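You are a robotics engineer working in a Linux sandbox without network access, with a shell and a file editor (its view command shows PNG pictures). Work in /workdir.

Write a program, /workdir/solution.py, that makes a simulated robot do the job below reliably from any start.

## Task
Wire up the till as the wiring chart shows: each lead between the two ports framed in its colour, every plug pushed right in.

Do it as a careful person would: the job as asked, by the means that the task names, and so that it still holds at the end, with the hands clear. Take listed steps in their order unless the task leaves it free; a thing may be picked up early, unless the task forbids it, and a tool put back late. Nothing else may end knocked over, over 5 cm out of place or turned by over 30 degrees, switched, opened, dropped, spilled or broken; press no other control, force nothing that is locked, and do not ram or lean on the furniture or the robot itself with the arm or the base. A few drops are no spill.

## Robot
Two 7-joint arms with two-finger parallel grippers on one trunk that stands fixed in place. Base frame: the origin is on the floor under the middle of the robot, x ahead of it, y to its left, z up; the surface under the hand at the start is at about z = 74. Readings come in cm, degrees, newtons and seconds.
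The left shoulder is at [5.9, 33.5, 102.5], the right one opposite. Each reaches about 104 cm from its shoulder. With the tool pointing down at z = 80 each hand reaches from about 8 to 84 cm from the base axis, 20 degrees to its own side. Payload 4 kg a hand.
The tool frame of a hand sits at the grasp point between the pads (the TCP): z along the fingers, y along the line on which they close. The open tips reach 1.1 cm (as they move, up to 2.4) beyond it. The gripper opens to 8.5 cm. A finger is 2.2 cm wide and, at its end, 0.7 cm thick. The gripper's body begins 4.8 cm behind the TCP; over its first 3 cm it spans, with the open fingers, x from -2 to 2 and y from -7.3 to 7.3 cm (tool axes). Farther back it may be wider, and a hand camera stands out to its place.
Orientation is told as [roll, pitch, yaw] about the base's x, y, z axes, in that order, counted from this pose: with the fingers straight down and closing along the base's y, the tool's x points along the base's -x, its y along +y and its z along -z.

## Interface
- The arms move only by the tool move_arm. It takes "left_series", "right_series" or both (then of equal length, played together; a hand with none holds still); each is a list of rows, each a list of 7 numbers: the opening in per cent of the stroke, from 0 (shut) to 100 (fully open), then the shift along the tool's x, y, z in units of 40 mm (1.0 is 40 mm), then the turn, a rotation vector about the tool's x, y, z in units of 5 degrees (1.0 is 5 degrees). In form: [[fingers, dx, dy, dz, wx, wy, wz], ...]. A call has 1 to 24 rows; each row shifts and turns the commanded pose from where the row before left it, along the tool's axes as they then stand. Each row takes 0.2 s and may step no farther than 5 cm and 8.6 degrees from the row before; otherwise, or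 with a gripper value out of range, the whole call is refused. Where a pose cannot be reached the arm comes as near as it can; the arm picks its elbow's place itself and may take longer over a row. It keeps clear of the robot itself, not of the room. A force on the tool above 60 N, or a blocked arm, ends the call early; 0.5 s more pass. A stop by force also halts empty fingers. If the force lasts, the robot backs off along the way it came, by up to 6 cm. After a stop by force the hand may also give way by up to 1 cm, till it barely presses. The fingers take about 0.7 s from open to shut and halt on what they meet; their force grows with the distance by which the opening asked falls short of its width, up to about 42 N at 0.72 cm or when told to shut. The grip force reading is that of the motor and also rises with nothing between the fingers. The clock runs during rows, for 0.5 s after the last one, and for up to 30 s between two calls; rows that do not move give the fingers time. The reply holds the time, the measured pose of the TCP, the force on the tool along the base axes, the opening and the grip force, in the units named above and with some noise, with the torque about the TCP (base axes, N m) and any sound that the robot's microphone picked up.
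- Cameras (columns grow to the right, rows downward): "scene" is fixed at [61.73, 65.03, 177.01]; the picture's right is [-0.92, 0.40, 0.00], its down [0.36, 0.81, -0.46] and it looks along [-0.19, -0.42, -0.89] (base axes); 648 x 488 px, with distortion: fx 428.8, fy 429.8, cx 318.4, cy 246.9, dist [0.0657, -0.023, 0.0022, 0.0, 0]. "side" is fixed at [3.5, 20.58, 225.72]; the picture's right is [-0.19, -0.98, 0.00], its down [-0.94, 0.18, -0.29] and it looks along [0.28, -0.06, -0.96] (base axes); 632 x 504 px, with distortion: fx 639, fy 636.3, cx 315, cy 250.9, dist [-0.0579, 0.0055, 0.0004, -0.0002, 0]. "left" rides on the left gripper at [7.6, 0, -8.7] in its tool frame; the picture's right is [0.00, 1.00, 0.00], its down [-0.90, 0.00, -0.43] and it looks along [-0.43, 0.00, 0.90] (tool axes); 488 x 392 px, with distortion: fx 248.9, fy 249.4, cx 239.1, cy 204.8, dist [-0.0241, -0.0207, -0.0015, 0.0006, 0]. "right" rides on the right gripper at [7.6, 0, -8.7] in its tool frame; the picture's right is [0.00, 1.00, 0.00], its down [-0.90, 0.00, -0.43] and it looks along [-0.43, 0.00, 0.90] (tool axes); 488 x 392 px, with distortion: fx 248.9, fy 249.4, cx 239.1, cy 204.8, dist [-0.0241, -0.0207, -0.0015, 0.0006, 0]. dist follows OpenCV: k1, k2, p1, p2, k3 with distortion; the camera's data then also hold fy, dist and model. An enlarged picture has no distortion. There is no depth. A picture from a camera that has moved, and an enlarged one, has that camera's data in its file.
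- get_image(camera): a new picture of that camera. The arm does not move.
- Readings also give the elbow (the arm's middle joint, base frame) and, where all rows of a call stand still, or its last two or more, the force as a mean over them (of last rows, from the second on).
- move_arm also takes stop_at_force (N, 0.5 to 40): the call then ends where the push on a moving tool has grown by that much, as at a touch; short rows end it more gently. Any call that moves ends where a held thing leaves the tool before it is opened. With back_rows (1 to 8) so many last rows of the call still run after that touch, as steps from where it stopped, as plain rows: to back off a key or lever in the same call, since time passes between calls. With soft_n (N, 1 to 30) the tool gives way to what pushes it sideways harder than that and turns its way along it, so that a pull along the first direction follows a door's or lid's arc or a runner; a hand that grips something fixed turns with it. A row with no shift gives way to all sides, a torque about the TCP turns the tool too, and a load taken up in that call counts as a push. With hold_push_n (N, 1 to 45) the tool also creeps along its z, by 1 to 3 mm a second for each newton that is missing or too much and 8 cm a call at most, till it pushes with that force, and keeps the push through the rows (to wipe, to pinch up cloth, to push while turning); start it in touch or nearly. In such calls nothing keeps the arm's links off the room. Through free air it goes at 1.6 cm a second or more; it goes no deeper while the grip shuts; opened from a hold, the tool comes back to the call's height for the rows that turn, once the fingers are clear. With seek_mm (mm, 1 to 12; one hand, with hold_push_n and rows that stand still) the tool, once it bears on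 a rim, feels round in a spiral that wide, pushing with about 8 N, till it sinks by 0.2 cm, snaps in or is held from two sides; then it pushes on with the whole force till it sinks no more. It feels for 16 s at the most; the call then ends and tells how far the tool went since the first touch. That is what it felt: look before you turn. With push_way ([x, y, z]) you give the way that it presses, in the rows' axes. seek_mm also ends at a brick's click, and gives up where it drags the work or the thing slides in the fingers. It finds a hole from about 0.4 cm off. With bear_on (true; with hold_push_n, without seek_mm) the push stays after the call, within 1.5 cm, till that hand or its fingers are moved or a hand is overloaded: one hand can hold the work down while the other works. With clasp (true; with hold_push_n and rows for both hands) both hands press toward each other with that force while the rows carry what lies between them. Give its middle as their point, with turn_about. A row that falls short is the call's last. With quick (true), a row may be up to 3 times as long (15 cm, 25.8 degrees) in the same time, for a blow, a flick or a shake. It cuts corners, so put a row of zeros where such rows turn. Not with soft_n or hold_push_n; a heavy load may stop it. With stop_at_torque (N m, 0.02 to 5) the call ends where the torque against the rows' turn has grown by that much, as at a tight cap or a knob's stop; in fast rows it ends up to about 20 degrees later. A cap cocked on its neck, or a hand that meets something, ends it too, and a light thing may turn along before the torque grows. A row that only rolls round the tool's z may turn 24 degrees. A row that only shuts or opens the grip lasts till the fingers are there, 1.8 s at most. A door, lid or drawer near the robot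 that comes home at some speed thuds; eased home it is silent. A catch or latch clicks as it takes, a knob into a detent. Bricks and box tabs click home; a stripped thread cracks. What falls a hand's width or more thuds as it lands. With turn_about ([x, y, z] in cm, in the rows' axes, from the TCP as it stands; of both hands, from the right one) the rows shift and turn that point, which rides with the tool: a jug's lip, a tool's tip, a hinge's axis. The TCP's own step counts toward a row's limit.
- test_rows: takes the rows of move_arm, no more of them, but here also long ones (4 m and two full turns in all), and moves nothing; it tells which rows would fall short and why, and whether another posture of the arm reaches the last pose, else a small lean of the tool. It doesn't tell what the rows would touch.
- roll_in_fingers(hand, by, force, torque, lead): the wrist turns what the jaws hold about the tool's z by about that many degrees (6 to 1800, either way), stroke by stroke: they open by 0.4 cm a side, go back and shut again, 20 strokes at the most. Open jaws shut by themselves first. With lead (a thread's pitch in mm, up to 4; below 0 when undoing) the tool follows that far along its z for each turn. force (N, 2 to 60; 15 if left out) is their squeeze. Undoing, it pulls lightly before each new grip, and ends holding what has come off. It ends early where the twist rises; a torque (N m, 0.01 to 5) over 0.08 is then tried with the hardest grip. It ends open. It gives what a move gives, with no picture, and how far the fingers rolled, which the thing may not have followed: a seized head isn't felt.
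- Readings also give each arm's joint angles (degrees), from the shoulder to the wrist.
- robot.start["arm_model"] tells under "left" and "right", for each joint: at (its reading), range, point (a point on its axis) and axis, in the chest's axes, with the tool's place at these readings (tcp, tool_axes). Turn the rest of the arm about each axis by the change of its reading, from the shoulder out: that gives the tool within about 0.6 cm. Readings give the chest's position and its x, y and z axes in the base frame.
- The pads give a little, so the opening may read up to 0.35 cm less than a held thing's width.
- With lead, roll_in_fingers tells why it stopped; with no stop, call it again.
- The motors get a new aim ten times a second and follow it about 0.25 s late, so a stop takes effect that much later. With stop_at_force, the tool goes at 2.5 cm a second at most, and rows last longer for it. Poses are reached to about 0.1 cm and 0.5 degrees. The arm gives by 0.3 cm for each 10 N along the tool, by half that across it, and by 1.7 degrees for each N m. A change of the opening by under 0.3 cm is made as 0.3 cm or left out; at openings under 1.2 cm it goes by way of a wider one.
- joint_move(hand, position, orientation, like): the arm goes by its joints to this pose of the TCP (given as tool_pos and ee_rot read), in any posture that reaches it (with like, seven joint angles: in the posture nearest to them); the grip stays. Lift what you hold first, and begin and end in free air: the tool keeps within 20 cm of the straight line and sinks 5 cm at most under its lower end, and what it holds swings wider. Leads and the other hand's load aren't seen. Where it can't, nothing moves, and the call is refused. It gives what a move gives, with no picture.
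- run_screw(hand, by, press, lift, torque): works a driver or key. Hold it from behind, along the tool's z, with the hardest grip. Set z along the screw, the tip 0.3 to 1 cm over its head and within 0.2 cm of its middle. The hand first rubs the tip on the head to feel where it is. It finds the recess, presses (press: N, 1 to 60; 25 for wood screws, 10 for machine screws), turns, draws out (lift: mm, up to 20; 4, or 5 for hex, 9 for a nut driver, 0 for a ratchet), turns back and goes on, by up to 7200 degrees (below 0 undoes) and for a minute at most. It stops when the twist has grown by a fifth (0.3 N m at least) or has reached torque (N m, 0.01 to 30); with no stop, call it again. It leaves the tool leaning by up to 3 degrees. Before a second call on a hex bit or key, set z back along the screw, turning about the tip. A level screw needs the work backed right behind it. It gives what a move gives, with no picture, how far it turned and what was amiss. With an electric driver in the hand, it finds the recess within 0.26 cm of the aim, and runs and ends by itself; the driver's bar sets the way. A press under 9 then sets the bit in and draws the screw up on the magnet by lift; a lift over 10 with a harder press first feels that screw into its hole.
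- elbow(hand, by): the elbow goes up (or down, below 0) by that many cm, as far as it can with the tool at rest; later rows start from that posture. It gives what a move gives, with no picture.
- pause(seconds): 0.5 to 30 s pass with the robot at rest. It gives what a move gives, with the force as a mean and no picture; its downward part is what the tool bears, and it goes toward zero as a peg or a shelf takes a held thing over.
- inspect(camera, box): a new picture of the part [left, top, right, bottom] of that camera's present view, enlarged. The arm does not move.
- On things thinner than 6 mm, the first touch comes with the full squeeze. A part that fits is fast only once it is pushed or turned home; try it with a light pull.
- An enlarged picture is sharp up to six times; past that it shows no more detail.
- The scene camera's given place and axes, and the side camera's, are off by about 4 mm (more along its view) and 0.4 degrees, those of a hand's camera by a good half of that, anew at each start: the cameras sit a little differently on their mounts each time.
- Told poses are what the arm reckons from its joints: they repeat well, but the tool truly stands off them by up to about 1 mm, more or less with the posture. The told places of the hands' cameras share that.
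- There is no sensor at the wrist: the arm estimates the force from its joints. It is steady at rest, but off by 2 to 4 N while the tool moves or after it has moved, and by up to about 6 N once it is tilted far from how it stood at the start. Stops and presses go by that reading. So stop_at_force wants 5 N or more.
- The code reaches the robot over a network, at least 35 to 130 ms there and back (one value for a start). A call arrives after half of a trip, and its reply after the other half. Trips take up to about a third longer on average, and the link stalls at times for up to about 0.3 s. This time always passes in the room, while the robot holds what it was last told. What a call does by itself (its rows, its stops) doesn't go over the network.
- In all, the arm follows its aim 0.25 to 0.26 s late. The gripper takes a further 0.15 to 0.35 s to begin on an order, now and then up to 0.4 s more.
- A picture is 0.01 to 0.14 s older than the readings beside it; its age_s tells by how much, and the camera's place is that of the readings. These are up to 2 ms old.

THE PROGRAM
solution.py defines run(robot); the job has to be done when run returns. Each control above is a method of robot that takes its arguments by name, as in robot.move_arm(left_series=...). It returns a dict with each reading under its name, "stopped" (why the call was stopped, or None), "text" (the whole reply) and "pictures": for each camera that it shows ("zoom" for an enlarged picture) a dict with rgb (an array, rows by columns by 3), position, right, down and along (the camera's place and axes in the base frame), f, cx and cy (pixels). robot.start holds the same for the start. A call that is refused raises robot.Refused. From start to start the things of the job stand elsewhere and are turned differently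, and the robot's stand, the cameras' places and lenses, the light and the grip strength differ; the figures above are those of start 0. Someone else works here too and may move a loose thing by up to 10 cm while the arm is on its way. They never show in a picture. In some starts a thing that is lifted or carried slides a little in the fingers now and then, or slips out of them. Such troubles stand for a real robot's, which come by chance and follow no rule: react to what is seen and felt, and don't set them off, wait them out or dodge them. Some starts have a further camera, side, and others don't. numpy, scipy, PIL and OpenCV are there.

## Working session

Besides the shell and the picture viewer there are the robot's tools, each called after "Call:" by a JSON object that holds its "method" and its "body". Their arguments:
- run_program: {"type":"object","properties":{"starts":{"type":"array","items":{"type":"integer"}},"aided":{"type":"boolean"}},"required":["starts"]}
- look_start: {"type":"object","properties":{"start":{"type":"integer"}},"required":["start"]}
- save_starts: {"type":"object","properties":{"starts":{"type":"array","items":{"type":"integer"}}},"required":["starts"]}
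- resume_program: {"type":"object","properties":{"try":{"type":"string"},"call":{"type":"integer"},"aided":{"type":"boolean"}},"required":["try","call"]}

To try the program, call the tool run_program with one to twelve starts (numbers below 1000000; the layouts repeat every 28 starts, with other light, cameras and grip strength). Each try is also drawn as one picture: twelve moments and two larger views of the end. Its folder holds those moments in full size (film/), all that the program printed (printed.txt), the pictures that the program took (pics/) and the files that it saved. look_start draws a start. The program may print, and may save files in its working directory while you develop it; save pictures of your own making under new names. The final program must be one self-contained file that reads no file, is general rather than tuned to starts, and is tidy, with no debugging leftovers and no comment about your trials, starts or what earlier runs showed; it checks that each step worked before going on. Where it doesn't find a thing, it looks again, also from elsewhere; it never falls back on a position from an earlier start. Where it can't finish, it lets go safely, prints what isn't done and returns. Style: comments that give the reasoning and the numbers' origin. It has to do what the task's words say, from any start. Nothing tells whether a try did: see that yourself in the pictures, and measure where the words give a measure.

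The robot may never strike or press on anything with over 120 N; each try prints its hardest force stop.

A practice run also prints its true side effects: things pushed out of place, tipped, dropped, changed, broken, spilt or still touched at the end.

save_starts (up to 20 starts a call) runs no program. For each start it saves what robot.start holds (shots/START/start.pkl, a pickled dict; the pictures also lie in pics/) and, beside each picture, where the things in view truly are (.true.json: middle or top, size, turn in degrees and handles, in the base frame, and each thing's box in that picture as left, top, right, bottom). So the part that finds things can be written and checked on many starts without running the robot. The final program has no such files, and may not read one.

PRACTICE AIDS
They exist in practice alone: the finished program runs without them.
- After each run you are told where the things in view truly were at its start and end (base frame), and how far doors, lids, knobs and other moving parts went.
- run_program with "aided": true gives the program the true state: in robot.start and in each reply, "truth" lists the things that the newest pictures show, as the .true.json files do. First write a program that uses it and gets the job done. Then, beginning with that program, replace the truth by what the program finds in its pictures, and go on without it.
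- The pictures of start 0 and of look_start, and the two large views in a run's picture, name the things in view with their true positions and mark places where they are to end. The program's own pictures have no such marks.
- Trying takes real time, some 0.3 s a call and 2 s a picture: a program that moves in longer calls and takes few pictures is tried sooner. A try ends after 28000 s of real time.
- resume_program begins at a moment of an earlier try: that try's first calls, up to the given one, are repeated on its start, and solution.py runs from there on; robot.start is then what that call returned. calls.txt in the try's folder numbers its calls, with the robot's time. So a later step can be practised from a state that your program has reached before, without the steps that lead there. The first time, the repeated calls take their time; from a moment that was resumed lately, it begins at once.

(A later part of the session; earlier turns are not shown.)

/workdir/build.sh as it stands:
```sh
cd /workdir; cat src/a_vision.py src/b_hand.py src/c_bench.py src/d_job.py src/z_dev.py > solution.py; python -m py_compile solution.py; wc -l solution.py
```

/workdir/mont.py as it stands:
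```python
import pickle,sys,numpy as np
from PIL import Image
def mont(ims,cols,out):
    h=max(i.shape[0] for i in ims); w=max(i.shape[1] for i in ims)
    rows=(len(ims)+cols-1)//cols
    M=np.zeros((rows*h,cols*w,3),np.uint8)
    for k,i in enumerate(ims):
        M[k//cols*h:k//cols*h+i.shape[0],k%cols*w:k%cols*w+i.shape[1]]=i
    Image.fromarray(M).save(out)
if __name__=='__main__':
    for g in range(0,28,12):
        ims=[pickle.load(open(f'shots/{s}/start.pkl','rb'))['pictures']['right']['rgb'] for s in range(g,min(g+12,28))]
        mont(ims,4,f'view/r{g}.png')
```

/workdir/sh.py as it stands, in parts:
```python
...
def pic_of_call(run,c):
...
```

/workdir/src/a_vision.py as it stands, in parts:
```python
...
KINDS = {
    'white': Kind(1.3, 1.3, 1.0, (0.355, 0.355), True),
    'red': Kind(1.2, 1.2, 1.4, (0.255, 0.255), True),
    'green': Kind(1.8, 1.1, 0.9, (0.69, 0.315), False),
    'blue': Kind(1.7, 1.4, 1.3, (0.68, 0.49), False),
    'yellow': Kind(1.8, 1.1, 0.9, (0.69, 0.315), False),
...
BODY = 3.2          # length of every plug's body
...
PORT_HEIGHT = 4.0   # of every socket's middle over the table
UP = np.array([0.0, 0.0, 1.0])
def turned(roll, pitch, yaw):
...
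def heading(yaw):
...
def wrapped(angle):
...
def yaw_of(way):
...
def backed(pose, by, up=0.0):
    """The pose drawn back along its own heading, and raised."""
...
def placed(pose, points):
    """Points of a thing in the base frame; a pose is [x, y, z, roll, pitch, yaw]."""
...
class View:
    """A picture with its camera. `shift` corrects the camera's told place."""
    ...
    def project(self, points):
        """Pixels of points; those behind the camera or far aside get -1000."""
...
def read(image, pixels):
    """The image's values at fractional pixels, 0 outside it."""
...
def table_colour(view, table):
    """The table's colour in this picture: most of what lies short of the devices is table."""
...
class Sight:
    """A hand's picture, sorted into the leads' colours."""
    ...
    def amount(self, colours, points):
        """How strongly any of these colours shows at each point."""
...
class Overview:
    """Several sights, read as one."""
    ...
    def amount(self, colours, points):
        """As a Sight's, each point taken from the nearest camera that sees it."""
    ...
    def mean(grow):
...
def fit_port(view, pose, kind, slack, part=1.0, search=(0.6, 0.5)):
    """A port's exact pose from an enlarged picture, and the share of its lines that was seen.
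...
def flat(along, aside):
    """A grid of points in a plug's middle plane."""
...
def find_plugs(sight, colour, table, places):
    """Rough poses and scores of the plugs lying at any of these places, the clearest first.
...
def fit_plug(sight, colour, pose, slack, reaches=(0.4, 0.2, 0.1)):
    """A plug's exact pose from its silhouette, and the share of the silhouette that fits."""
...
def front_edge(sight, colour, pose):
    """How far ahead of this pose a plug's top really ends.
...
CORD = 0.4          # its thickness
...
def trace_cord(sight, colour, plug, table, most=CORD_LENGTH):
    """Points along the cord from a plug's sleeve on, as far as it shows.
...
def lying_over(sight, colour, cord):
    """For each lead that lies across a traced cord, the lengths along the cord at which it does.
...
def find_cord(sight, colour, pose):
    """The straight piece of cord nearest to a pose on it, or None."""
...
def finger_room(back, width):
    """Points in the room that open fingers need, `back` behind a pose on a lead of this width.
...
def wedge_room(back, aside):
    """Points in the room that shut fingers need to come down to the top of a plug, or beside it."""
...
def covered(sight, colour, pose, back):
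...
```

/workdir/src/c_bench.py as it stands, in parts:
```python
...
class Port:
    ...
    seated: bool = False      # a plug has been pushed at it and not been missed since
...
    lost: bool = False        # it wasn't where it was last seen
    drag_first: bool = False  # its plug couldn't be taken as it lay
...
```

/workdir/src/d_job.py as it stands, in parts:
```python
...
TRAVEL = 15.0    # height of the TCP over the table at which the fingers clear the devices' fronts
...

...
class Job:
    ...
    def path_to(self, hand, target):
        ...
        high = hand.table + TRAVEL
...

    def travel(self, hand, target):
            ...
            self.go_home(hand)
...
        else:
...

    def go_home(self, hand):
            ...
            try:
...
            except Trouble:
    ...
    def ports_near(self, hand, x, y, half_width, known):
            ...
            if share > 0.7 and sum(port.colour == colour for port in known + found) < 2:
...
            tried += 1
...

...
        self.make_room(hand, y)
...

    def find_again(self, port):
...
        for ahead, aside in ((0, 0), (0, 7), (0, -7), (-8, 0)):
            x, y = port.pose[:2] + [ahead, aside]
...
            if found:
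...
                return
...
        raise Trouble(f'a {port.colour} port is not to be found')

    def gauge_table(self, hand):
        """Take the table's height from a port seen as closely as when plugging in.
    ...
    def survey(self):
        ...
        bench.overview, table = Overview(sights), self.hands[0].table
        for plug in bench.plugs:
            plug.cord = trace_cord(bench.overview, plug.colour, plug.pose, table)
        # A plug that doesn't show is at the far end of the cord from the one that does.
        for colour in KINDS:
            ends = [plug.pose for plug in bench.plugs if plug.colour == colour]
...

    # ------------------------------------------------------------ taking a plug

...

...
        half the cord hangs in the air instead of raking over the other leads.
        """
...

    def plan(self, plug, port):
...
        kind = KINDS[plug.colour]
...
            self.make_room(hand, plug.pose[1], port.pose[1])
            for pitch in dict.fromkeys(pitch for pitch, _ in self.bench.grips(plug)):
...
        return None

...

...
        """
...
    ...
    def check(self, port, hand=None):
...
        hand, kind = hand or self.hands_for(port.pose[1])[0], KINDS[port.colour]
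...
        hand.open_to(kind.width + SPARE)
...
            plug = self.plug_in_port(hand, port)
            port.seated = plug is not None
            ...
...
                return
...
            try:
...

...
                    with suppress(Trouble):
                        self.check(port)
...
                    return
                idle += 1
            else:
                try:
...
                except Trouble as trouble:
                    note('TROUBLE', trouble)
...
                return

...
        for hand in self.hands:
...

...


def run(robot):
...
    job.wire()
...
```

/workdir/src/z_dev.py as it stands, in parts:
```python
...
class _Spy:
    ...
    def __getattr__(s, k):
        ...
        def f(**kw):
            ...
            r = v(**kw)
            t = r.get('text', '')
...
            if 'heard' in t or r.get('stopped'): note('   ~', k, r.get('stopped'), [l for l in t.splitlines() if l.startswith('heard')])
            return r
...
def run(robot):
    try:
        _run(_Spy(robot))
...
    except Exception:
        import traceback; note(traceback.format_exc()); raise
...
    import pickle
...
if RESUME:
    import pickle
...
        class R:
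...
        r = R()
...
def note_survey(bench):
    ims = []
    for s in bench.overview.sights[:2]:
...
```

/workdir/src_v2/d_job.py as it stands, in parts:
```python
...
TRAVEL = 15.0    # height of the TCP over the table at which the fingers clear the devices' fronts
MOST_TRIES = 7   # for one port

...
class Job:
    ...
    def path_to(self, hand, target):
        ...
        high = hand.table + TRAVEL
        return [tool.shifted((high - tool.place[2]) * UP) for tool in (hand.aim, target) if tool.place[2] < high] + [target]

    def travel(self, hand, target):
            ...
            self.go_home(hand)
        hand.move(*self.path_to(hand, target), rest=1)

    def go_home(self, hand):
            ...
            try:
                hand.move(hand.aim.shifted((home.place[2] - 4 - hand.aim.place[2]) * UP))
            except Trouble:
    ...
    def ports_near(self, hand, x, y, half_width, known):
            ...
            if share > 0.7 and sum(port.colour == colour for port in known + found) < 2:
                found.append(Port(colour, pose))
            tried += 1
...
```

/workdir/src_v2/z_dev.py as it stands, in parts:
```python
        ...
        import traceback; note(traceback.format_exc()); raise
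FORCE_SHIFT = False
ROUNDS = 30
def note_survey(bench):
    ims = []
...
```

```bash
cd /workdir && python - <<'EOF'
p='src/d_job.py'; s=open(p).read()
def swap(a,b):
    global s
    assert s.count(a)==1,(s.count(a),a)
    s=s.replace(a,b)
def between(a,b,new):
    global s
    i=s.index(a); j=s.index(b,i) if b else len(s)
    s=s[:i]+new+s[j:]
swap('MOST_TRIES = 7   # for one port','MOST_TRIES = 10  # for one port\nMOST_ROUNDS = 60')
swap('''        return [tool.shifted((high - tool.place[2]) * UP) for tool in (hand.aim, target) if tool.place[2] < high] + [target]''',
'''        return [tool.at_height(high) for tool in (hand.aim, target) if tool.place[2] < high] + [target]''')
swap('''        hand.move(*self.path_to(hand, target), rest=1)
''','''        path = self.path_to(hand, target)
        if target.place[2] < hand.table + TRAVEL:
            hand.move(*path[:-1])
            hand.feel(target)
        else:
            hand.move(*path, rest=1)
''')
swap('''hand.move(hand.aim.shifted((home.place[2] - 4 - hand.aim.place[2]) * UP))''','''hand.move(hand.aim.at_height(home.place[2] - 4))''')
swap('found.append(Port(colour, pose))','found.append(Port(colour, pose, pose))')
between('    def find_again(','    def gauge_table(','''    def seated_near(self, hand, port, y):
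        """Poses of the plugs of a port's colour that stand at a dark face near it, seen from above."""
        self.make_room(hand, y)
        self.travel(hand, self.lookout(hand, y))
        sight = hand.sight(backed(port.pose, 6)[:3], 1.8)
        places = port.pose[:2] + np.mgrid[-18:4:0.15, -12:12:0.15].reshape(2, -1).T
        underside = hand.table + PORT_HEIGHT - KINDS[port.colour].height / 2
        face = flat((0.6, 1.2), (-0.8, 0.8))
        return [pose for pose, _ in find_plugs(sight, port.colour, underside, places) if abs(pose[5]) < 60
                and read(sight.view.rgb[..., 0], sight.view.project(placed(pose, face))).mean() < 0.4 * hand.white[0]]

    def find_again(self, port):
        """Look for a port whose device has moved: by its frame or, where a plug hides that, by the plug."""
        mate, port.lost = self.bench.mate(port), False
        for ahead, aside in ((0, 0), (0, 7), (0, -7), (-8, 0)):
            x, y = port.pose[:2] + [ahead, aside]
            hand = self.hands_for(y)[0]
            found = port.seated and self.seated_near(hand, port, y)
            found = found or [other.pose for other in self.ports_near(hand, x, y, 13, [mate]) if other.colour == port.colour]
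            note('find again', port.colour, found)
            if found:
                self.bench.port_moved(port, level(found[0], port.pose[2]))
                return
        port.tries += 4
        mate.tries += 4
        raise Trouble(f'a {port.colour} port is not to be found')

''')
swap('''        note_survey(bench)
''','''        for plug in bench.plugs:
            plug.under = lying_over(bench.overview, plug.colour, plug.cord)
        note_survey(bench)
''')
between('    # ------------------------------------------------------------ taking a plug',None,'''    # ------------------------------------------------------------ taking a plug

    def carry_path(self, hand, plug, grip, goal):
        """The way of the tool from its grip on a lying plug to a goal.

        It begins backward, out from under what may hang over the tip. Then it goes high, so that
        half the cord hangs in the air instead of raking over the other leads.
        """
        out = grip.shifted(3.5 * UP - 2.5 * heading(plug[5]))
        if out.place[0] < 34 or not self.bench.has_room(out, 2.0):
            out = grip.shifted(3.5 * UP)
        return [out, out.at_height(hand.table + TRAVEL), goal.at_height(hand.table + TRAVEL), goal]

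    def plan(self, plug, port):
        """A hand and a lean with which a plug is in reach, and whether its port is so too; or None."""
        kind = KINDS[plug.colour]
        for whole_way, hand in product((True, False), self.hands_for(plug.pose[1] + port.pose[1])):
            self.make_room(hand, plug.pose[1], port.pose[1])
            for pitch in dict.fromkeys(pitch for pitch, _ in self.bench.grips(plug)):
                grip, ready, seat = (grip_pose(pose, kind, pitch)
                                     for pose in (plug.pose, backed(port.pose, STAND_OFF), backed(port.pose, -1)))
                onward = self.carry_path(hand, plug.pose, grip, ready) + [seat]
                if hand.reaches(*self.path_to(hand, grip.shifted(7 * UP)), grip, *(onward if whole_way else onward[:2])):
                    return hand, pitch, whole_way
        return None

    def way_in(self, sight, plug, pitch):
        """Where on its body to take a plug, and how far aside to come down as a wedge (None: no need); or None.

        Shut fingers get down past a cord that hangs over the plug, and sweep it aside as they open.
        """
        kind, ways = KINDS[plug.colour], []
        for back in (back for lean, back in self.bench.grips(plug) if lean == pitch):
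            crowd = close_crowding(sight, plug.colour, plug.pose, finger_room(back, kind.width), kind.width)
            if crowd < CROWDED / 3:
                return back, None
            for aside in np.arange(-2.4, 2.5, 0.6):
                entry = grip_pose(plug.pose, kind, pitch, back).shifted(aside * heading(plug.pose[5] + 90) + UP)
                if (close_crowding(sight, plug.colour, plug.pose, wedge_room(back, aside), kind.width) < CROWDED / 3
                        and self.bench.has_room(entry, 0.0)):
                    ways.append((20 * crowd + 0.3 * abs(aside) + 0.3 * abs(back - GRIP_AT), back, aside))
        return min(ways)[1:] if ways else None

    def close_look(self, hand, plug, pitch):
        """Hover over a plug and correct its pose. Returns the way in to it, or None."""
        kind = KINDS[plug.colour]
        hand.open_to(kind.width + SPARE)
        for _ in range(3):
            self.travel(hand, grip_pose(plug.pose, kind, pitch).shifted(7 * UP))
            sight = hand.sight(backed(plug.pose, BODY)[:3], 1.8)
            near = backed(plug.pose, BODY / 2)[:2] + np.mgrid[-3:3:0.1, -3:3:0.1].reshape(2, -1).T
            plugs = self.plugs_in(hand, sight, near, plug.colour)
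            if not plugs:
                note('close: none', view=sight.view)
                if sight.amount([plug.colour], placed(plug.pose, flat(np.linspace(-BODY, 0, 12), (0,)))).mean() > 0.25:
                    return None
                raise Trouble(f'the {plug.colour} plug is not where it was')
            pose, share = fit_plug(sight, plug.colour, plugs[0].pose, (1, 1, 0, 0, 0, 10))
            moved, turn = np.linalg.norm(pose[:2] - plug.pose[:2]), abs(wrapped(pose[5] - plug.pose[5]))
            note('close', plug.colour, pose, share, 'moved', moved, turn, [round(close_crowding(sight, plug.colour, pose, finger_room(back, kind.width), kind.width), 3) for back in GRIPS], view=sight.view)
            if turn > 60 or share < 0.35:
                return None
            plug.pose = pose
            if moved < 1.5 and turn < 15:
                return self.way_in(sight, plug, pitch)
        return None

    def see_held(self, hand, colour, pose):
        """A picture of the plug in the fingers and of what lies ahead of it, and the plug's pose in it."""
        sight = hand.sight(placed(pose, [-0.7, 0.0, 0.5]), 2.7)
        pose = carried(pose, hand.tool, sight.view.tool)
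        pose = backed(pose, -front_edge(sight, colour, pose))
        return sight, fit_plug(sight, colour, pose, (0.7, 0.5, 0, 0, 0, 0.3), (0.25, 0.1))[0]

    def close_on(self, hand, grip):
        """Come down on something and shut the fingers. The last 0.4 cm may be onto a cord, which gives way."""
        hand.feel(grip.shifted(0.4 * UP))
        hand.move(grip, step=0.5, rest=1)
        hand.open_to(0)

    def grasp(self, hand, colour, pose, pitch=PITCH, back=GRIP_AT, aside=None):
        """Take a plug from above, and note where it sits in the fingers."""
        kind = KINDS[colour]
        grip = grip_pose(pose, kind, pitch, back)
        if aside is not None:
            over = grip.shifted((kind.height + 0.15) * UP)
            entry = over.shifted(aside * heading(pose[5] + 90))
            hand.open_to(0)
            hand.feel(entry.at_height(hand.aim.place[2]), entry, over)
            hand.open_to(kind.width + SPARE)
        self.close_on(hand, grip)
        # The pads square the plug up and centre it.
        closing = hand.tool.axes[:, 1]
        centred = np.r_[pose[:3] - ((pose[:3] - hand.tool.place) @ closing) * closing, 0, 0, yaw_of(closing) - 90]
        sight, seen = self.see_held(hand, colour, centred)
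        note('grasp', colour, back, aside, 'gap', hand.gap, hand.force, 'dz', (hand.tool.place - grip.place)[2], (seen - centred)[:3] @ turned(*centred[3:]), 'covered %.3f' % covered(sight, colour, seen, back), view=sight.view)
        if abs(hand.gap - kind.width) > 0.15 or covered(sight, colour, seen, back) > 0.1:
            raise Trouble(f'the fingers did not close on the {colour} plug alone')
        return Hold(colour, seen, sight.view.tool)

    def let_go(self, hand, width):
        """Take the load off the arm, open and rise straight up."""
        hand.ease()
        hand.open_to(width + SPARE)
        hand.move(hand.aim.shifted(6 * UP), step=1.5)

    def carry(self, hand, hold, path):
        """Take a held plug along a path; where its cord catches, put it back where it lay."""
        try:
            hand.feel(*path)
        except Trouble:
            if not hand.slipped:
                hand.feel(hold.tool.at_height(hand.aim.place[2]), hold.tool.shifted(0.5 * UP))
            raise

    # ------------------------------------------------------------ moving a plug to a better place

    def lay_down(self, hand, hold, plug, port):
        """Lay a held plug on clear table, from where it can be taken anew."""
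        high = hand.table + TRAVEL - 3
        for spot in self.bench.spots(plug, port)[:90:3]:
            down = hold.tool_for(spot).shifted(0.1 * UP)
            path = [hand.aim.at_height(high), down.at_height(high), down]
            self.make_room(hand, down.place[1])
            if self.bench.has_room(down, 3.0) and hand.reaches(*path):
                note('lay down', spot)
                self.carry(hand, hold, path)
                return
        hand.feel(hand.aim.at_height(high), hold.tool.at_height(high), hold.tool.shifted(0.5 * UP))

    def drag_path(self, hand, pinch, goal, flip):
        """The grip on a cord and the way on from there, low enough for the plug to slide out under other cords.

        Upright, the whole of each finger tip gets down to the cord. Raised by 0.8 cm, the tips
        pass over the cords that lie on the table.
        """
        grip, end = (Tool.at(np.r_[pose[:2], hand.table + TIP_REACH + 0.03], 0, pose[5] + flip) for pose in (pinch, goal))
        under_way = Tool(0.6 * grip.place + 0.4 * end.place, end.axes)
        return [grip] + [tool.shifted(0.8 * UP) for tool in (grip, under_way, end)] + [end.shifted(0.3 * UP)]

    def plan_drag(self, pinch, goal):
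        """A hand that can make this drag and its turn against the cord, which is round; or None."""
        flips = sorted((0, 180), key=lambda flip: abs(wrapped(pinch[5] + flip - 30)))
        for hand, flip in product(self.hands_for(pinch[1]), flips):
            path = self.drag_path(hand, pinch, goal, flip)
            if all(self.bench.has_room(tool, CORD + SPARE) for tool in path):
                self.make_room(hand, pinch[1], goal[1])
                if hand.reaches(*self.path_to(hand, path[0].shifted(7 * UP)), *path):
                    return hand, flip
        return None

    def drag(self, plug, port):
        """Draw a plug out into the open by its cord."""
        note('== drag', plug.colour, plug.pose, 'hidden', plug.hidden, 'hooks', self.bench.hooks(plug, port), 'grips', len(self.bench.grips(plug)), 'first', port.drag_first)
        port.drag_first, crowded = False, []
        for pinch, goal in self.bench.drags(plug, port)[:30]:
            if any(np.linalg.norm(pinch[:2] - other[:2]) < 2.0 for other in crowded):
                continue
            plan = self.plan_drag(pinch, goal)
            if plan is None:
                continue
            hand, flip = plan
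            hand.open_to(CORD + SPARE)
            self.travel(hand, self.drag_path(hand, pinch, goal, flip)[0].shifted(7 * UP))
            sight = hand.sight(pinch[:3], 1.8)
            found = find_cord(sight, plug.colour, pinch)
            note('pinch', hand.name, flip, pinch, found, 'goal', goal, found is not None and close_crowding(sight, plug.colour, found, finger_room(0, CORD), CORD), view=sight.view)
            if found is None or close_crowding(sight, plug.colour, found, finger_room(0, CORD), CORD) > CROWDED:
                crowded.append(pinch)
                continue
            grip, *onward = self.drag_path(hand, found, goal, flip)
            hand.move(grip.shifted(7 * UP))
            try:
                self.close_on(hand, grip)
                note('pinched', hand.gap, hand.force)
                # The pads give, so a cord reads about 0.3 cm.
                if not 0.15 < hand.gap < 0.5:
                    raise Trouble(f'the fingers did not close on the {plug.colour} cord alone')
                hand.feel(*onward)
            finally:
                self.let_go(hand, CORD)
            return
        raise Trouble(f'the {plug.colour} cord can be taken nowhere')

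    # ------------------------------------------------------------ plugging in

    def line_up(self, hand, hold, port):
        """From the stand-off, see where the plug now sits in the fingers and measure the port; False if it isn't there."""
        sight, seen = self.see_held(hand, hold.colour, hold.plug_at(hand.tool))
        expected = hold.plug_at(sight.view.tool)
        hold.plug = backed(hold.plug, (expected - seen)[:3] @ heading(expected[5]))
        note('held', hand.gap, 'slid', (seen - expected)[:3] @ turned(*expected[3:]), truth_of(expected, hold.colour), view=sight.view)
        prior = level(port.pose, hand.table + PORT_HEIGHT)
        pose, share = fit_port(sight.view, prior, KINDS[hold.colour], (1, 1, 0, 0, 0, 3), part=0.55, search=(1.2, 0.7))
        note('gap port', pose - prior, share, view=sight.view)
        if share > 0.55:
            self.bench.port_moved(port, pose)
        return share > 0.55

    def push(self, hand, hold, port):
        """Push the plug at the port in small steps; True if it snapped in.

        The arm gives by 0.6 cm for each 10 N and counts as blocked near 40 N, so none of that may
        go into friction: the hand yields to what presses it sideways, and rocks a stiff plug.
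        """
        kind, way = KINDS[hold.colour], heading(port.pose[5])
        rest, target, yielded = hand.force, hand.aim.shifted(0.6 * way), np.zeros(3)
        rocks, depth = [3, 3, 0, 0, -3, -3, -3, -3, 0, 3, 3, 0], -kind.tip
        log = []
        with suppress(Trouble):
            while True:
                hand.move(target, step=0.2, loaded=True)
                load, lag = hand.force - rest, (hand.aim.place - hand.tool.place) @ way
                force, depth = -load @ way, (hold.plug_at(hand.tool)[:3] - port.pose[:3]) @ way
                log.append('%.2f/%.0f,%.0f,%.0f' % (depth, force, load[1], load[2]))
                # A loose device slides back to its rail first. A tip that has missed stands on the face.
                if 'snap' in hand.heard or not rocks or depth > 6.0 or (force > 14 and depth < -0.65 * kind.tip - 0.1):
                    break
                sideways = (load + force * way) * (force > 10)
                step = np.clip(yielded + 0.03 * (sideways - np.clip(sideways, -3, 3)), -0.5, 0.5) - yielded
                yielded += step
                target = hand.aim.shifted(step + 0.3 * way * (force < 35 and lag < 2.3))
                if force > 27 or lag > 2.3:
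                    target = hold.tool_for(hold.plug_at(target) + [0, 0, 0, 0, rocks.pop(0), 0])
        note('push', ' '.join(log), hand.heard, yielded, hand.gap)
        if hand.slipped:
            raise Trouble(f'the {hold.colour} plug slipped out of the fingers')
        snapped = 'snap' in hand.heard
        # The face is now at the plug's front, or else at its catch or at the end of its tip.
        moved = depth - 0.1 if snapped else depth + 0.7
        if moved > 0.15:
            self.bench.port_moved(port, backed(port.pose, -moved))
        hand.ease()
        return snapped

    def plug_in(self, hand, hold, port):
        """From the stand-off, push a held plug into its port; if it misses, a little higher and then lower."""
        port.lost = not self.line_up(hand, hold, port)
        for lift in (0.0, 0.12, -0.12):
            if port.lost:
                return
            start = hold.tool_for(backed(port.pose, KINDS[hold.colour].tip + 0.3, lift))
            hand.move(start, step=0.8, rest=1)
            hand.settle(start, 0.04)
            port.seated = True
            if self.push(hand, hold, port):
                return
            hand.feel(hand.aim.shifted(-1.5 * heading(port.pose[5])), hold.tool_for(backed(port.pose, STAND_OFF)))
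            # If the port isn't to be seen now, its device has come along on the plug.
            port.seated = port.lost = not self.line_up(hand, hold, port)

    def connect(self, plug, port):
        """Seat a plug, or else lay it down in a better place; False if it can't be taken as it lies."""
        plan = self.plan(plug, port)
        note('==', plug.colour, plan and (plan[0].name, *plan[1:]), plug.pose, port.pose)
        if plan is None:
            return False
        hand, pitch, whole_way = plan
        way_in = self.close_look(hand, plug, pitch)
        if way_in is None:
            return False
        try:
            try:
                hold = self.grasp(hand, plug.colour, plug.pose, pitch, *way_in)
                path = self.carry_path(hand, hold.plug, hand.aim, hold.tool_for(backed(port.pose, STAND_OFF)))
                self.carry(hand, hold, path if whole_way else path[:1])
            except Trouble:
                port.drag_first = not hand.slipped
                raise
            if whole_way:
                self.plug_in(hand, hold, port)
            if not port.seated:
                self.lay_down(hand, hold, plug, port)
        finally:
            self.let_go(hand, KINDS[plug.colour].width)
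        if port.seated:
            self.check(port, hand)
        return True

    # ------------------------------------------------------------ checking

    def plug_in_port(self, hand, port):
        """The pose of the plug that stands in a port, or None."""
        kind = KINDS[port.colour]
        for _ in range(3):
            self.make_room(hand, port.pose[1])
            self.travel(hand, grip_pose(port.pose, kind).shifted(6 * UP))
            sight = hand.sight(backed(port.pose, 1.0)[:3], 3)
            prior = level(port.pose, hand.table + PORT_HEIGHT)
            pose, share = fit_port(sight.view, prior, None, (1, 1, 0, 0, 0, 5), search=(1.2, 0.9))
            note('seat port', pose - prior, share, view=sight.view)
            if share > 0.45:
                self.bench.port_moved(port, pose)
                fits = [fit_plug(sight, port.colour, backed(pose, out), (1, 0.2, 0, 0, 0, 3)) for out in (0.0, 0.7)]
                plug, share = max(fits, key=lambda found: found[1])
                note('seat plug', plug - pose, share, view=sight.view)
                return plug if share > 0.5 and np.linalg.norm(plug[:2] - pose[:2]) < kind.tip + 0.2 else None
            self.find_again(port)
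        port.tries += 4
        raise Trouble(f'the {port.colour} port does not show clearly')

    def check(self, port, hand=None):
        """See that a port's plug is right in and its device in its place, and set that right by the plug.

        Returns whether the plug was seen to be right in.
        """
        hand, kind = hand or self.hands_for(port.pose[1])[0], KINDS[port.colour]
        hand.open_to(kind.width + SPARE)
        for mend in (True, True, False):
            plug = self.plug_in_port(hand, port)
            port.seated = plug is not None
            # The catch takes about 0.5 cm short of home, and the picture is good to 0.15 cm.
            short = port.seated and (port.pose - plug)[:3] @ heading(port.pose[5]) > 0.25
            # Sliding back to the rail makes up to 3 cm.
            astray = np.linalg.norm(port.pose[:2] - port.first[:2]) > 4.0 or abs(port.pose[5] - port.first[5]) > 20
            if not (mend and port.seated and (short or astray)):
                return port.seated and not short
            note('== mend', port.colour, short, astray)
            try:
                hold = self.grasp(hand, port.colour, plug)
                if short:
                    self.push(hand, hold, port)
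                else:
                    with suppress(Trouble):
                        hand.move(hold.tool_for(level(port.first, plug[2])), step=0.5, loaded=True, stop_at_force=20.0)
                    self.bench.port_moved(port, level(hold.plug_at(hand.tool), port.pose[2]))
            finally:
                self.let_go(hand, kind.width)

    # ------------------------------------------------------------ the whole job

    def step(self):
        """Look at the table and deal with one plug; False if there is none to deal with."""
        bench = self.bench
        hopeful = [port for port in bench.ports if port.tries < MOST_TRIES]
        for port in hopeful:
            if port.lost:
                self.find_again(port)
        self.survey()
        # A seated plug that has moved with its device must not pass for a loose one.
        missing = [port for port in hopeful if bench.missing(port)]
        for port in missing:
            note('== missing', port.colour, port.pose)
            self.check(port)
        if missing:
            self.survey()
        pairs = [(plug, port) for plug, port in bench.pairs() if port in hopeful]
        if not pairs:
            return False
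        note('costs', ' '.join('%s%.0f:%.1f%s' % (p.colour[0], p.pose[1], bench.cost(p, q), ''.join(c[0] for c in p.under)) for p, q in pairs))
        plug, port = min(pairs, key=lambda pair: bench.cost(*pair))
        port.tries += 1
        if FORCE_DRAG and port.tries == 1: port.drag_first = True
        if bench.awkward(plug, port) or not self.connect(plug, port):
            self.drag(plug, port)
        return True

    def prepare(self):
        """Get the cameras' errors, the ports and the table's height; each has a usable default."""
        for action in (self.go_home, self.check_camera):
            for hand in self.hands:
                with suppress(Trouble):
                    action(hand)
        self.find_ports()
        for hand in self.hands:
            with suppress(Trouble):
                self.gauge_table(hand)

    def wire(self):
        """Seat plug after plug, and look at them all once more; True if all ten were right in."""
        ports, idle = self.bench.ports, 0
        for _ in range(MOST_ROUNDS):
            save_state(self)
            try:
                if all(port.seated for port in ports):
                    if all([self.check(port) for port in ports]):
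                        return len(ports) == 2 * len(KINDS)
                    idle += all(port.seated for port in ports)
                elif not self.step():
                    idle += 1
            except Trouble as trouble:
                note('TROUBLE', trouble)
                idle += all(port.seated for port in ports)
            if idle == 3:
                break
        return False

    def withdraw(self):
        for hand in self.hands:
            with suppress(Trouble):
                self.travel(hand, self.lookout(hand, self.bench.middle + hand.side * 24))

    def report(self):
        for colour in KINDS:
            ports = [port for port in self.bench.ports if port.colour == colour]
            if len(ports) < 2:
                print(f'Not done: {2 - len(ports)} of the {colour} ports not found.')
            for port in ports:
                if not port.confirmed:
                    print(f'Not done: no plug seen right in at the {colour} port at y = {port.pose[1]:.0f}.')


def run(robot):
    job = Job(robot)
    job.prepare()
    if job.wire():
        print('All five leads are wired, and each plug was seen to be right in.')
    job.withdraw()
    job.report()
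''')
# confirmed flag instead of a return value
swap('''        """See that a port's plug is right in and its device in its place, and set that right by the plug.

        Returns whether the plug was seen to be right in.
        """
        hand, kind = hand or self.hands_for(port.pose[1])[0], KINDS[port.colour]
''','''        """See that a port's plug is right in and its device in its place, and set that right by the plug."""
        hand, kind = hand or self.hands_for(port.pose[1])[0], KINDS[port.colour]
        port.confirmed = False
''')
swap('''            if not (mend and port.seated and (short or astray)):
                return port.seated and not short
''','''            port.confirmed = port.seated and not short
            if not (mend and port.seated and (short or astray)):
                return
''')
between('    def wire(','    def withdraw(','''    def wire(self):
        """Seat plug after plug and then look at them all once more, till three rounds have got nowhere."""
        ports, idle = self.bench.ports, 0
        for _ in range(MOST_ROUNDS):
            save_state(self)
            if all(port.seated for port in ports):
                for port in ports:
                    with suppress(Trouble):
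                        self.check(port)
                if all(port.confirmed for port in ports):
                    return
                idle += 1
            else:
                try:
                    idle += not self.step()
                except Trouble as trouble:
                    note('TROUBLE', trouble)
            if idle == 3:
                return

''')
between('    def report(',None,'''    def undone(self):
        """What isn't done, in words."""
        ports = self.bench.ports
        return ([f'a {colour} port was not found' for colour in KINDS if sum(port.colour == colour for port in ports) < 2]
                + [f'no plug was seen right in at the {port.colour} port at y = {port.pose[1]:.0f}'
                   for port in ports if not port.confirmed])


def run(robot):
    job = Job(robot)
    job.prepare()
    job.wire()
    job.withdraw()
    undone = job.undone()
    print('Not done: ' + '; '.join(undone) + '.' if undone else 'All ten plugs were seen to be right in.')
''')
open(p,'w').write(s)
p='src/c_bench.py'; s=open(p).read()
swap('''    lost: bool = False  ''','''    confirmed: bool = False   # the last close look showed that plug right in
    lost: bool = False  ''')
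open(p,'w').write(s)

p='src/z_dev.py'; s=open(p).read()
swap('FORCE_SHIFT = False\nROUNDS = 30\n','''FORCE_DRAG = False
MOST_ROUNDS = 30
RESUME = None
_truth = [None]
def truth_of(pose, colour):
    ts = [t for t in _truth[0] or [] if t['name'].startswith(colour + ' plug')]
    if not ts: return ''
    mid = backed(pose, (BODY - 0.0) / 2)[:3]
    t = min(ts, key=lambda t: np.linalg.norm(np.array(t['centre']) - mid))
    return 'truth %s tilt %s yaw %.1f' % ((np.array(t['centre']) - mid) @ turned(*pose[3:]), t.get('tilt'), wrapped(t['yaw'] + 90 - pose[5]))
def save_state(job):
    import pickle
    b = job.bench
    pickle.dump(dict(face=b.face, middle=b.middle, ports=[vars(p) for p in b.ports],
                     hands=[dict(mount_error=h.mount_error, table=h.table, white=h.white, opening=h.opening, mount=h.mount, mount_axes=h.mount_axes,
                                 lens={k: v for k, v in h.lens.items() if k != 'rgb'}) for h in job.hands]),
                open('state%04d.pkl' % _calls[0], 'wb'))
if RESUME:
    import pickle
    _state = pickle.load(open(RESUME, 'rb'))
    def _init(self, robot):
        class R:
            def __getattr__(s, k): return getattr(robot, k)
        r = R()
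        r.start = dict(robot.start, pictures={n: dict(h['lens'], rgb=np.full((392, 488, 3), 150, np.uint8)) for n, h in zip(('right', 'left'), _state['hands'])})
        globals()['table_colour'] = lambda *a: None
        self.hands = [Hand(r, 'right'), Hand(r, 'left')]
        for h, d in zip(self.hands, _state['hands']):
            vars(h).update({k: v for k, v in d.items() if k != 'lens'})
        self.bench = Bench(_state['face']); self.bench.middle = _state['middle']
        self.bench.ports = [Port(**p) for p in _state['ports']]
    Job.__init__ = _init
    Job.prepare = lambda self: None
''')
swap("            t = r.get('text', '')\n","            t = r.get('text', '')\n            if r.get('truth'): _truth[0] = r['truth']\n")
swap("        _run(_Spy(robot))\n","        _run(_Spy(robot))\n        for c in ('right', 'left'): robot.get_image(camera=c)\n")
open(p,'w').write(s)
EOF
sh build.sh && python undef.py; cat undef.py | head -30; python -c "
import json;print(json.load(open('shots/0/pics/000_right.true.json')))" | cut -c1-900
```

```text
1815 solution.py
unused local pixels in amount
unused local zero in rectangle
unused local one in rectangle
unused local pixels in mean
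unused local y in plug_corners
unused local z in plug_corners
unused local steps in lying_over
unused local own in lying_over
unused local piece in find_cord
unused local aside in finger_room
unused local column in wedge_room
unused local lands_free in grips
unused local end in spots
unused local lengths in best_drag
unused local high in path_to
unused local face in seated_near
unused local places in survey
unused globals []
import ast, builtins, sys, symtable
src = open(sys.argv[1] if len(sys.argv)>1 else 'solution.py').read()
top = symtable.symtable(src, 's', 'exec')
defined = {s.get_name() for s in top.get_symbols() if s.is_assigned() or s.is_imported() or s.is_namespace()} | set(dir(builtins))
used=set()
def walk(t):
    for s in t.get_symbols():
        if s.is_global() and s.is_referenced():
            used.add(s.get_name())
            if s.get_name() not in defined: print('undefined', s.get_name(), 'in', t.get_name())
        if t.get_type()=='function' and s.is_local() and s.is_assigned() and not s.is_referenced() and s.get_name()!='_' and not any(s.get_name() in [x.get_name() for x in c.get_symbols()] for c in t.get_children()):
            print('unused local', s.get_name(), 'in', t.get_name())
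    for c in t.get_children(): walk(c)
walk(top)
for s in top.get_symbols():
    if s.is_referenced(): used.add(s.get_name())
print('unused globals', sorted(s.get_name() for s in top.get_symbols() if (s.is_assigned() or s.is_imported()) and s.get_name() not in used))
tree=ast.parse(src)
attrs={n.attr for n in ast.walk(tree) if isinstance(n,ast.Attribute)}
for c in tree.body:
    if isinstance(c,ast.ClassDef):
        for f in c.body:
            if isinstance(f,ast.FunctionDef) and f.name not in attrs and not f.name.startswith('__'): print('unused method', c.name, f.name)
{'time_s': 0.0, 'things': [{'name': 'yellow lead', 'centre': [30.1, 14.5, 74.3], 'corners': [[40.8, 10.4, 74.5], [40.0, 20.3, 74.5], [23.2, 17.5, 74.2], [23.6, 10.8, 74.2]], 'top_z': 74.6, 'box': [378, -24, 467, 119]}, {'name': 'yellow plug', 'centre': [43.2, 10.6, 74.5], 'size': [1.8, 1.1, 5.1], 'yaw': -87.0, 'tilt': 90, 'foot_top_z': [74.0, 75.1], 'box': [376, 115, 392, 147]}, {'name': 'yellow plug', 'centre': [42.3, 20.5, 74.5], 'size': [1.8, 1.1, 5.1], 'yaw': -85.0, 'tilt': 90, 'foot_top_z': [74.0, 75.1], 'box': [431, 111, 449, 142]}, {'name': 'blue lead', 'centre': [29.5, 27.2, 74.3], 'corners': [[40.9, 27.4, 74.7], [36.4, 36.3, 74.7], [21.7, 26.1, 74.2], [25.2, 21.1, 74.2]], 'top_z': 74.7, 'box': [452, -13, 530, 126]}, {'name': 'blue plug', 'centre': [43.2, 28.5, 74.7], 'size': [1.7, 1.4, 5.5], 'yaw': -63.0, 'tilt': 90, 'foot_top_z': [74.0, 75.4], 'box': [472, 118, 487, 149]}, {'na
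```

```bash
cd /workdir && sed -i 's|mid = backed(pose, (BODY - 0.0) / 2)\[:3\]|mid = backed(pose, (BODY + SLEEVE - KINDS[colour].tip) / 2)[:3]|' src/z_dev.py && sh build.sh && grep -E "survey|==" runs/014_start1/log.txt | cut -c1-150 | head -24; grep -E "^\[[0-9]+\] port" runs/014_start1/log.txt | head -12 | cut -c1-100; cat lp.py
```

```text
1815 solution.py
[40] survey 2 w(51,-45,-6|1.2|48) w(53,-35,-6|1.1|48) g(36,-21,-30|0.9|15) r(51,-17,18|1.2|48) g(41,-12,-30|1.2|20) r(48,-7,18|1.2|48) y(48,4,18|1.1|4
[41] == white ('right', -12.0) [ 51.18 -45.11  74.59   0.     0.    -6.  ] [ 56.32 -49.77  78.13   0.     0.     0.08] 
[75] survey 2 w(53,-35,12|1.1|47) g(36,-21,-30|0.9|15) r(51,-17,18|1.2|48) g(41,-12,-30|1.2|20) r(48,-7,18|1.2|48) y(49,4,18|1.1|47) y(44,12,24|1.0|47
[76] == yellow ('left', -12.0) [48.56  3.55 74.36  0.    0.   18.  ] [54.87  0.71 77.94  0.    0.   -0.44] 
[118] survey 2 w(53,-35,12|1.1|46) g(36,-21,-30|0.9|47) r(51,-17,18|1.2|48) g(41,-12,-42|1.2|47) r(48,-7,18|1.2|48) y(44,12,24|1.0|46) b(43,20,-18|1.0
[119] == white ('right', -12.0) [ 52.8  -34.86  74.59   0.     0.    12.  ] [ 55.11 -21.5   77.89   0.     0.    -3.44] 
[159] survey 2 g(36,-21,-30|0.9|47) r(51,-17,18|1.2|48) g(41,-12,-42|1.2|47) r(48,-7,18|1.2|48) y(44,12,24|1.0|46) b(43,20,-18|1.0|47) b(46,29,-18|1.1
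[160] == yellow ('left', -12.0) [43.7  12.4  74.36  0.    0.   24.  ] [56.37 26.38 78.06  0.    0.   -0.29] 
[197] survey 2 g(33,-18,-78|0.9|47) r(51,-17,6|1.2|47) g(41,-5,-90|1.0|47) r(51,-3,-6|1.2|48) b(43,20,-18|0.9|48) b(46,29,-18|1.1|46)  #43
[198] == green ('right', -12.0) [ 32.52 -17.71  74.49   0.     0.   -78.  ] [ 56.27 -30.5   78.09   0.     0.     0.11] 
[231] survey 2 r(51,-17,6|1.2|47) g(46,-6,-72|1.0|46) r(54,-2,6|1.1|47) b(43,20,-18|1.0|47) b(46,29,-18|1.1|47)  #50
[232] == red ('right', -12.0) [ 50.88 -17.18  74.54   0.     0.     6.  ] [ 56.3  -40.2   78.1    0.     0.     0.12] 
[277] survey 2 r(52,-7,66|1.1|46) g(51,0,-12|1.1|46) b(43,20,-18|1.1|48) b(46,29,-18|1.1|47)  #57
[278] == blue ('left', -12.0) [ 43.31  19.81  74.51   0.     0.   -18.  ] [56.45 -5.46 77.95  0.    0.    0.01] 
[282] == shift blue [ 43.2   19.84  74.51   0.     0.   -18.48] hidden False hooked 0.00 grips 12 
[314] survey 2 r(52,-7,66|1.1|46) b(37,-3,-18|1.1|48) g(51,0,-12|1.1|46) b(42,25,42|1.0|47)  #62
[315] == blue ('left', -12.0) [42.08 25.12 74.51  0.    0.   42.  ] [53.84 11.92 77.92  0.    0.    1.62] 
[360] survey 2 r(52,-7,66|1.1|46) b(37,-4,-54|1.1|47) g(51,0,-12|1.1|46)  #69
[363] == blue ('right', -12.0) [ 37.03  -3.94  74.51   0.     0.   -54.  ] [56.45 -5.46 77.95  0.    0.    0.01] 
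[402] survey 2 r(52,-7,66|1.1|46) g(52,0,-6|1.1|46)  #76
[402] == shift red [52.19 -6.88 74.54  0.    0.   66.  ] hidden False hooked 0.00 grips 0 
[434] survey 2 r(47,-11,60|1.2|46) g(52,0,-6|1.1|46)  #80
[437] == red ('right', -12.0) [ 46.79 -11.16  74.41   0.     0.    60.  ] [ 56.67 -16.11  77.92   0.     0.     0.14] 
[476] survey 2 g(51,0,-12|1.1|46)  #87
[14] port white [ 56.32 -49.77  78.13   0.     0.     0.08] 1.00  #3
[15] port white [ 54.73 -21.5   78.02   0.     0.    -0.27] 1.00  #4
[16] port red [ 56.3  -40.2   78.1    0.     0.     0.12] 1.00  #5
[17] port green [ 56.27 -30.5   78.09   0.     0.     0.11] 1.00  #6
[18] port blue [54.76 -5.17 78.03  0.    0.   -0.29] 1.00  #7
[19] port red [ 54.74 -16.04  78.     0.     0.    -0.23] 1.00  #8
[20] port green [ 54.8  -10.56  77.96   0.     0.    -0.55] 1.00  #9
[24] port yellow [56.37 26.38 78.06  0.    0.   -0.29] 1.00  #10
[25] port yellow [54.87  0.71 77.94  0.    0.   -0.44] 1.00  #11
[26] port blue [53.84 11.92 77.92  0.    0.    1.62] 1.00  #12
import json,glob,numpy as np,cv2
def load(f):
    j=json.load(open(f[:-4]+'.json')); j['rgb']=cv2.imread(f)[...,::-1].copy(); return j
```

```bash
cd /workdir && cat > t5.py <<'EOF'
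import sys,re,time,numpy as np,cv2
for f in 'a_vision b_hand c_bench d_job'.split(): exec(open(f'src/{f}.py').read())
from mont import mont
from lp import load
from sh import pic_of_call
note=lambda *a,**k:None; note_survey=note
ims=[]
for a in sys.argv[1:]:
    r,c=a.split(':')[:2]; c=int(c)
    log=open(f'runs/{r}/log.txt').read()
    ports=[]
    for m in re.finditer(r'^\[(\d+)\] port (\w+) \[([^\]]*)\] ([\d.]+)',log,re.M):
        if float(m[4])>.7 and len(ports)<10: p=np.array(m[3].split(),float); ports.append(Port(m[2],p,p))
    ports.sort(key=lambda p:p.pose[1])
    vs=[View(load(pic_of_call(r,k))) for k in (c-3,c)]
    Ss=[Sight(v,table_colour(v,74)) for v in vs]; O=Overview(Ss)
    B=Bench(np.median([p.pose[0] for p in ports])); B.ports=ports; B.middle=(ports[0].pose[1]+ports[-1].pose[1])/2; B.overview=O
    for p in ports:
        p.pose=np.r_[B.face+(0.4),p.pose[1:]] if abs(p.pose[0]-B.face)>.5 and False else p.pose
        best=max(O.amount([p.colour],placed(backed(p.pose,-d),flat((-1,-1.8,-2.6),(-.3,0,.3)))).mean() for d in np.arange(-1,3,.5))
        p.seated=best>.75
    J=Job.__new__(Job); J.bench=B
    class H: table=74.
    places=np.mgrid[B.face-35:B.face+1:0.15,-60:60:0.15].reshape(2,-1).T
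    seen=[p for S in Ss for col in KINDS for p in J.plugs_in(H,S,places,col)]
    for plug in sorted(seen,key=lambda p:-p.score):
        al=[o for o in B.plugs if o.colour==plug.colour]
        if len(al)<sum(p.colour==plug.colour and not p.seated for p in ports) and all(np.linalg.norm(o.pose[:2]-plug.pose[:2])>2 for o in al): B.plugs.append(plug)
    for p in B.plugs: p.cord=trace_cord(O,p.colour,p.pose,74); p.under=lying_over(O,p.colour,p.cord)
    print(a,'seated',[p.colour[0] for p in ports if p.seated])
    print(' '.join('%s%.0f:%.1f%s%s' % (p.colour[0], p.pose[1], B.cost(p, q), ''.join(c[0] for c in p.under),B.hooks(p,q) or '') for p, q in B.pairs()))
    out=[cv2.resize(v.rgb[:350].astype(np.uint8),None,fx=1.5,fy=1.5,interpolation=cv2.INTER_CUBIC) for v in vs]
    for p,q in B.pairs():
        if p.colour[0] in a.split(':')[2]:
            t=time.time(); D=B.drags(p,q); t1=time.time(); sp=B.spots(p,q); print(p.colour,len(D),'%.1f %.1f'%(t1-t,time.time()-t1),sp[0].round())
            for k,(pi,go) in enumerate(D[:3]):
                for v,im in zip(vs,out):
                    u=(1.5*v.project(np.array([pi[:3],go[:3]]))).astype(int)
                    cv2.arrowedLine(im,tuple(u[0].tolist()),tuple(u[1].tolist()),(255,0,255) if k==0 else (0,0,0),1+(k==0),tipLength=.08)
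    ims+=out
mont(ims,2,'view/a.png')
EOF
python t5.py 014_start1:40:r 014_start1:402:rg 014_start1:476:g
```

```text
014_start1:40:r seated []
w-45:0.4 w-35:1.1 r-17:4.0 r-7:23.6 g-20:5.1 g-12:9.4ry b19:3.8 b29:24.1 y3:2.1g y12:4.6g
red 66 0.5 0.1 [ 48. -40.  75.   0.   0.   0.]
red 66 0.4 0.1 [43. -6. 75.  0.  0.  0.]
014_start1:402:rg seated ['w', 'r', 'g', 'w', 'b']
r-6:-0.0 g-0:8.5rb b11:-0.5 y-2:17.6gb{'green': np.float64(8.9)} y27:3.6gb
red 59 0.4 0.1 [ 39. -24.  75.   0.   0.   0.]
green 60 0.4 0.1 [ 45. -11.  75.   0.   0.   0.]
014_start1:476:g seated ['w', 'r', 'g', 'w', 'r', 'b']
g-0:5.0rb b11:-0.5 y-2:17.6gb{'green': np.float64(9.0)} y27:3.6gb
green 60 0.4 0.1 [ 47. -11.  75.   0.   0.   0.]
```

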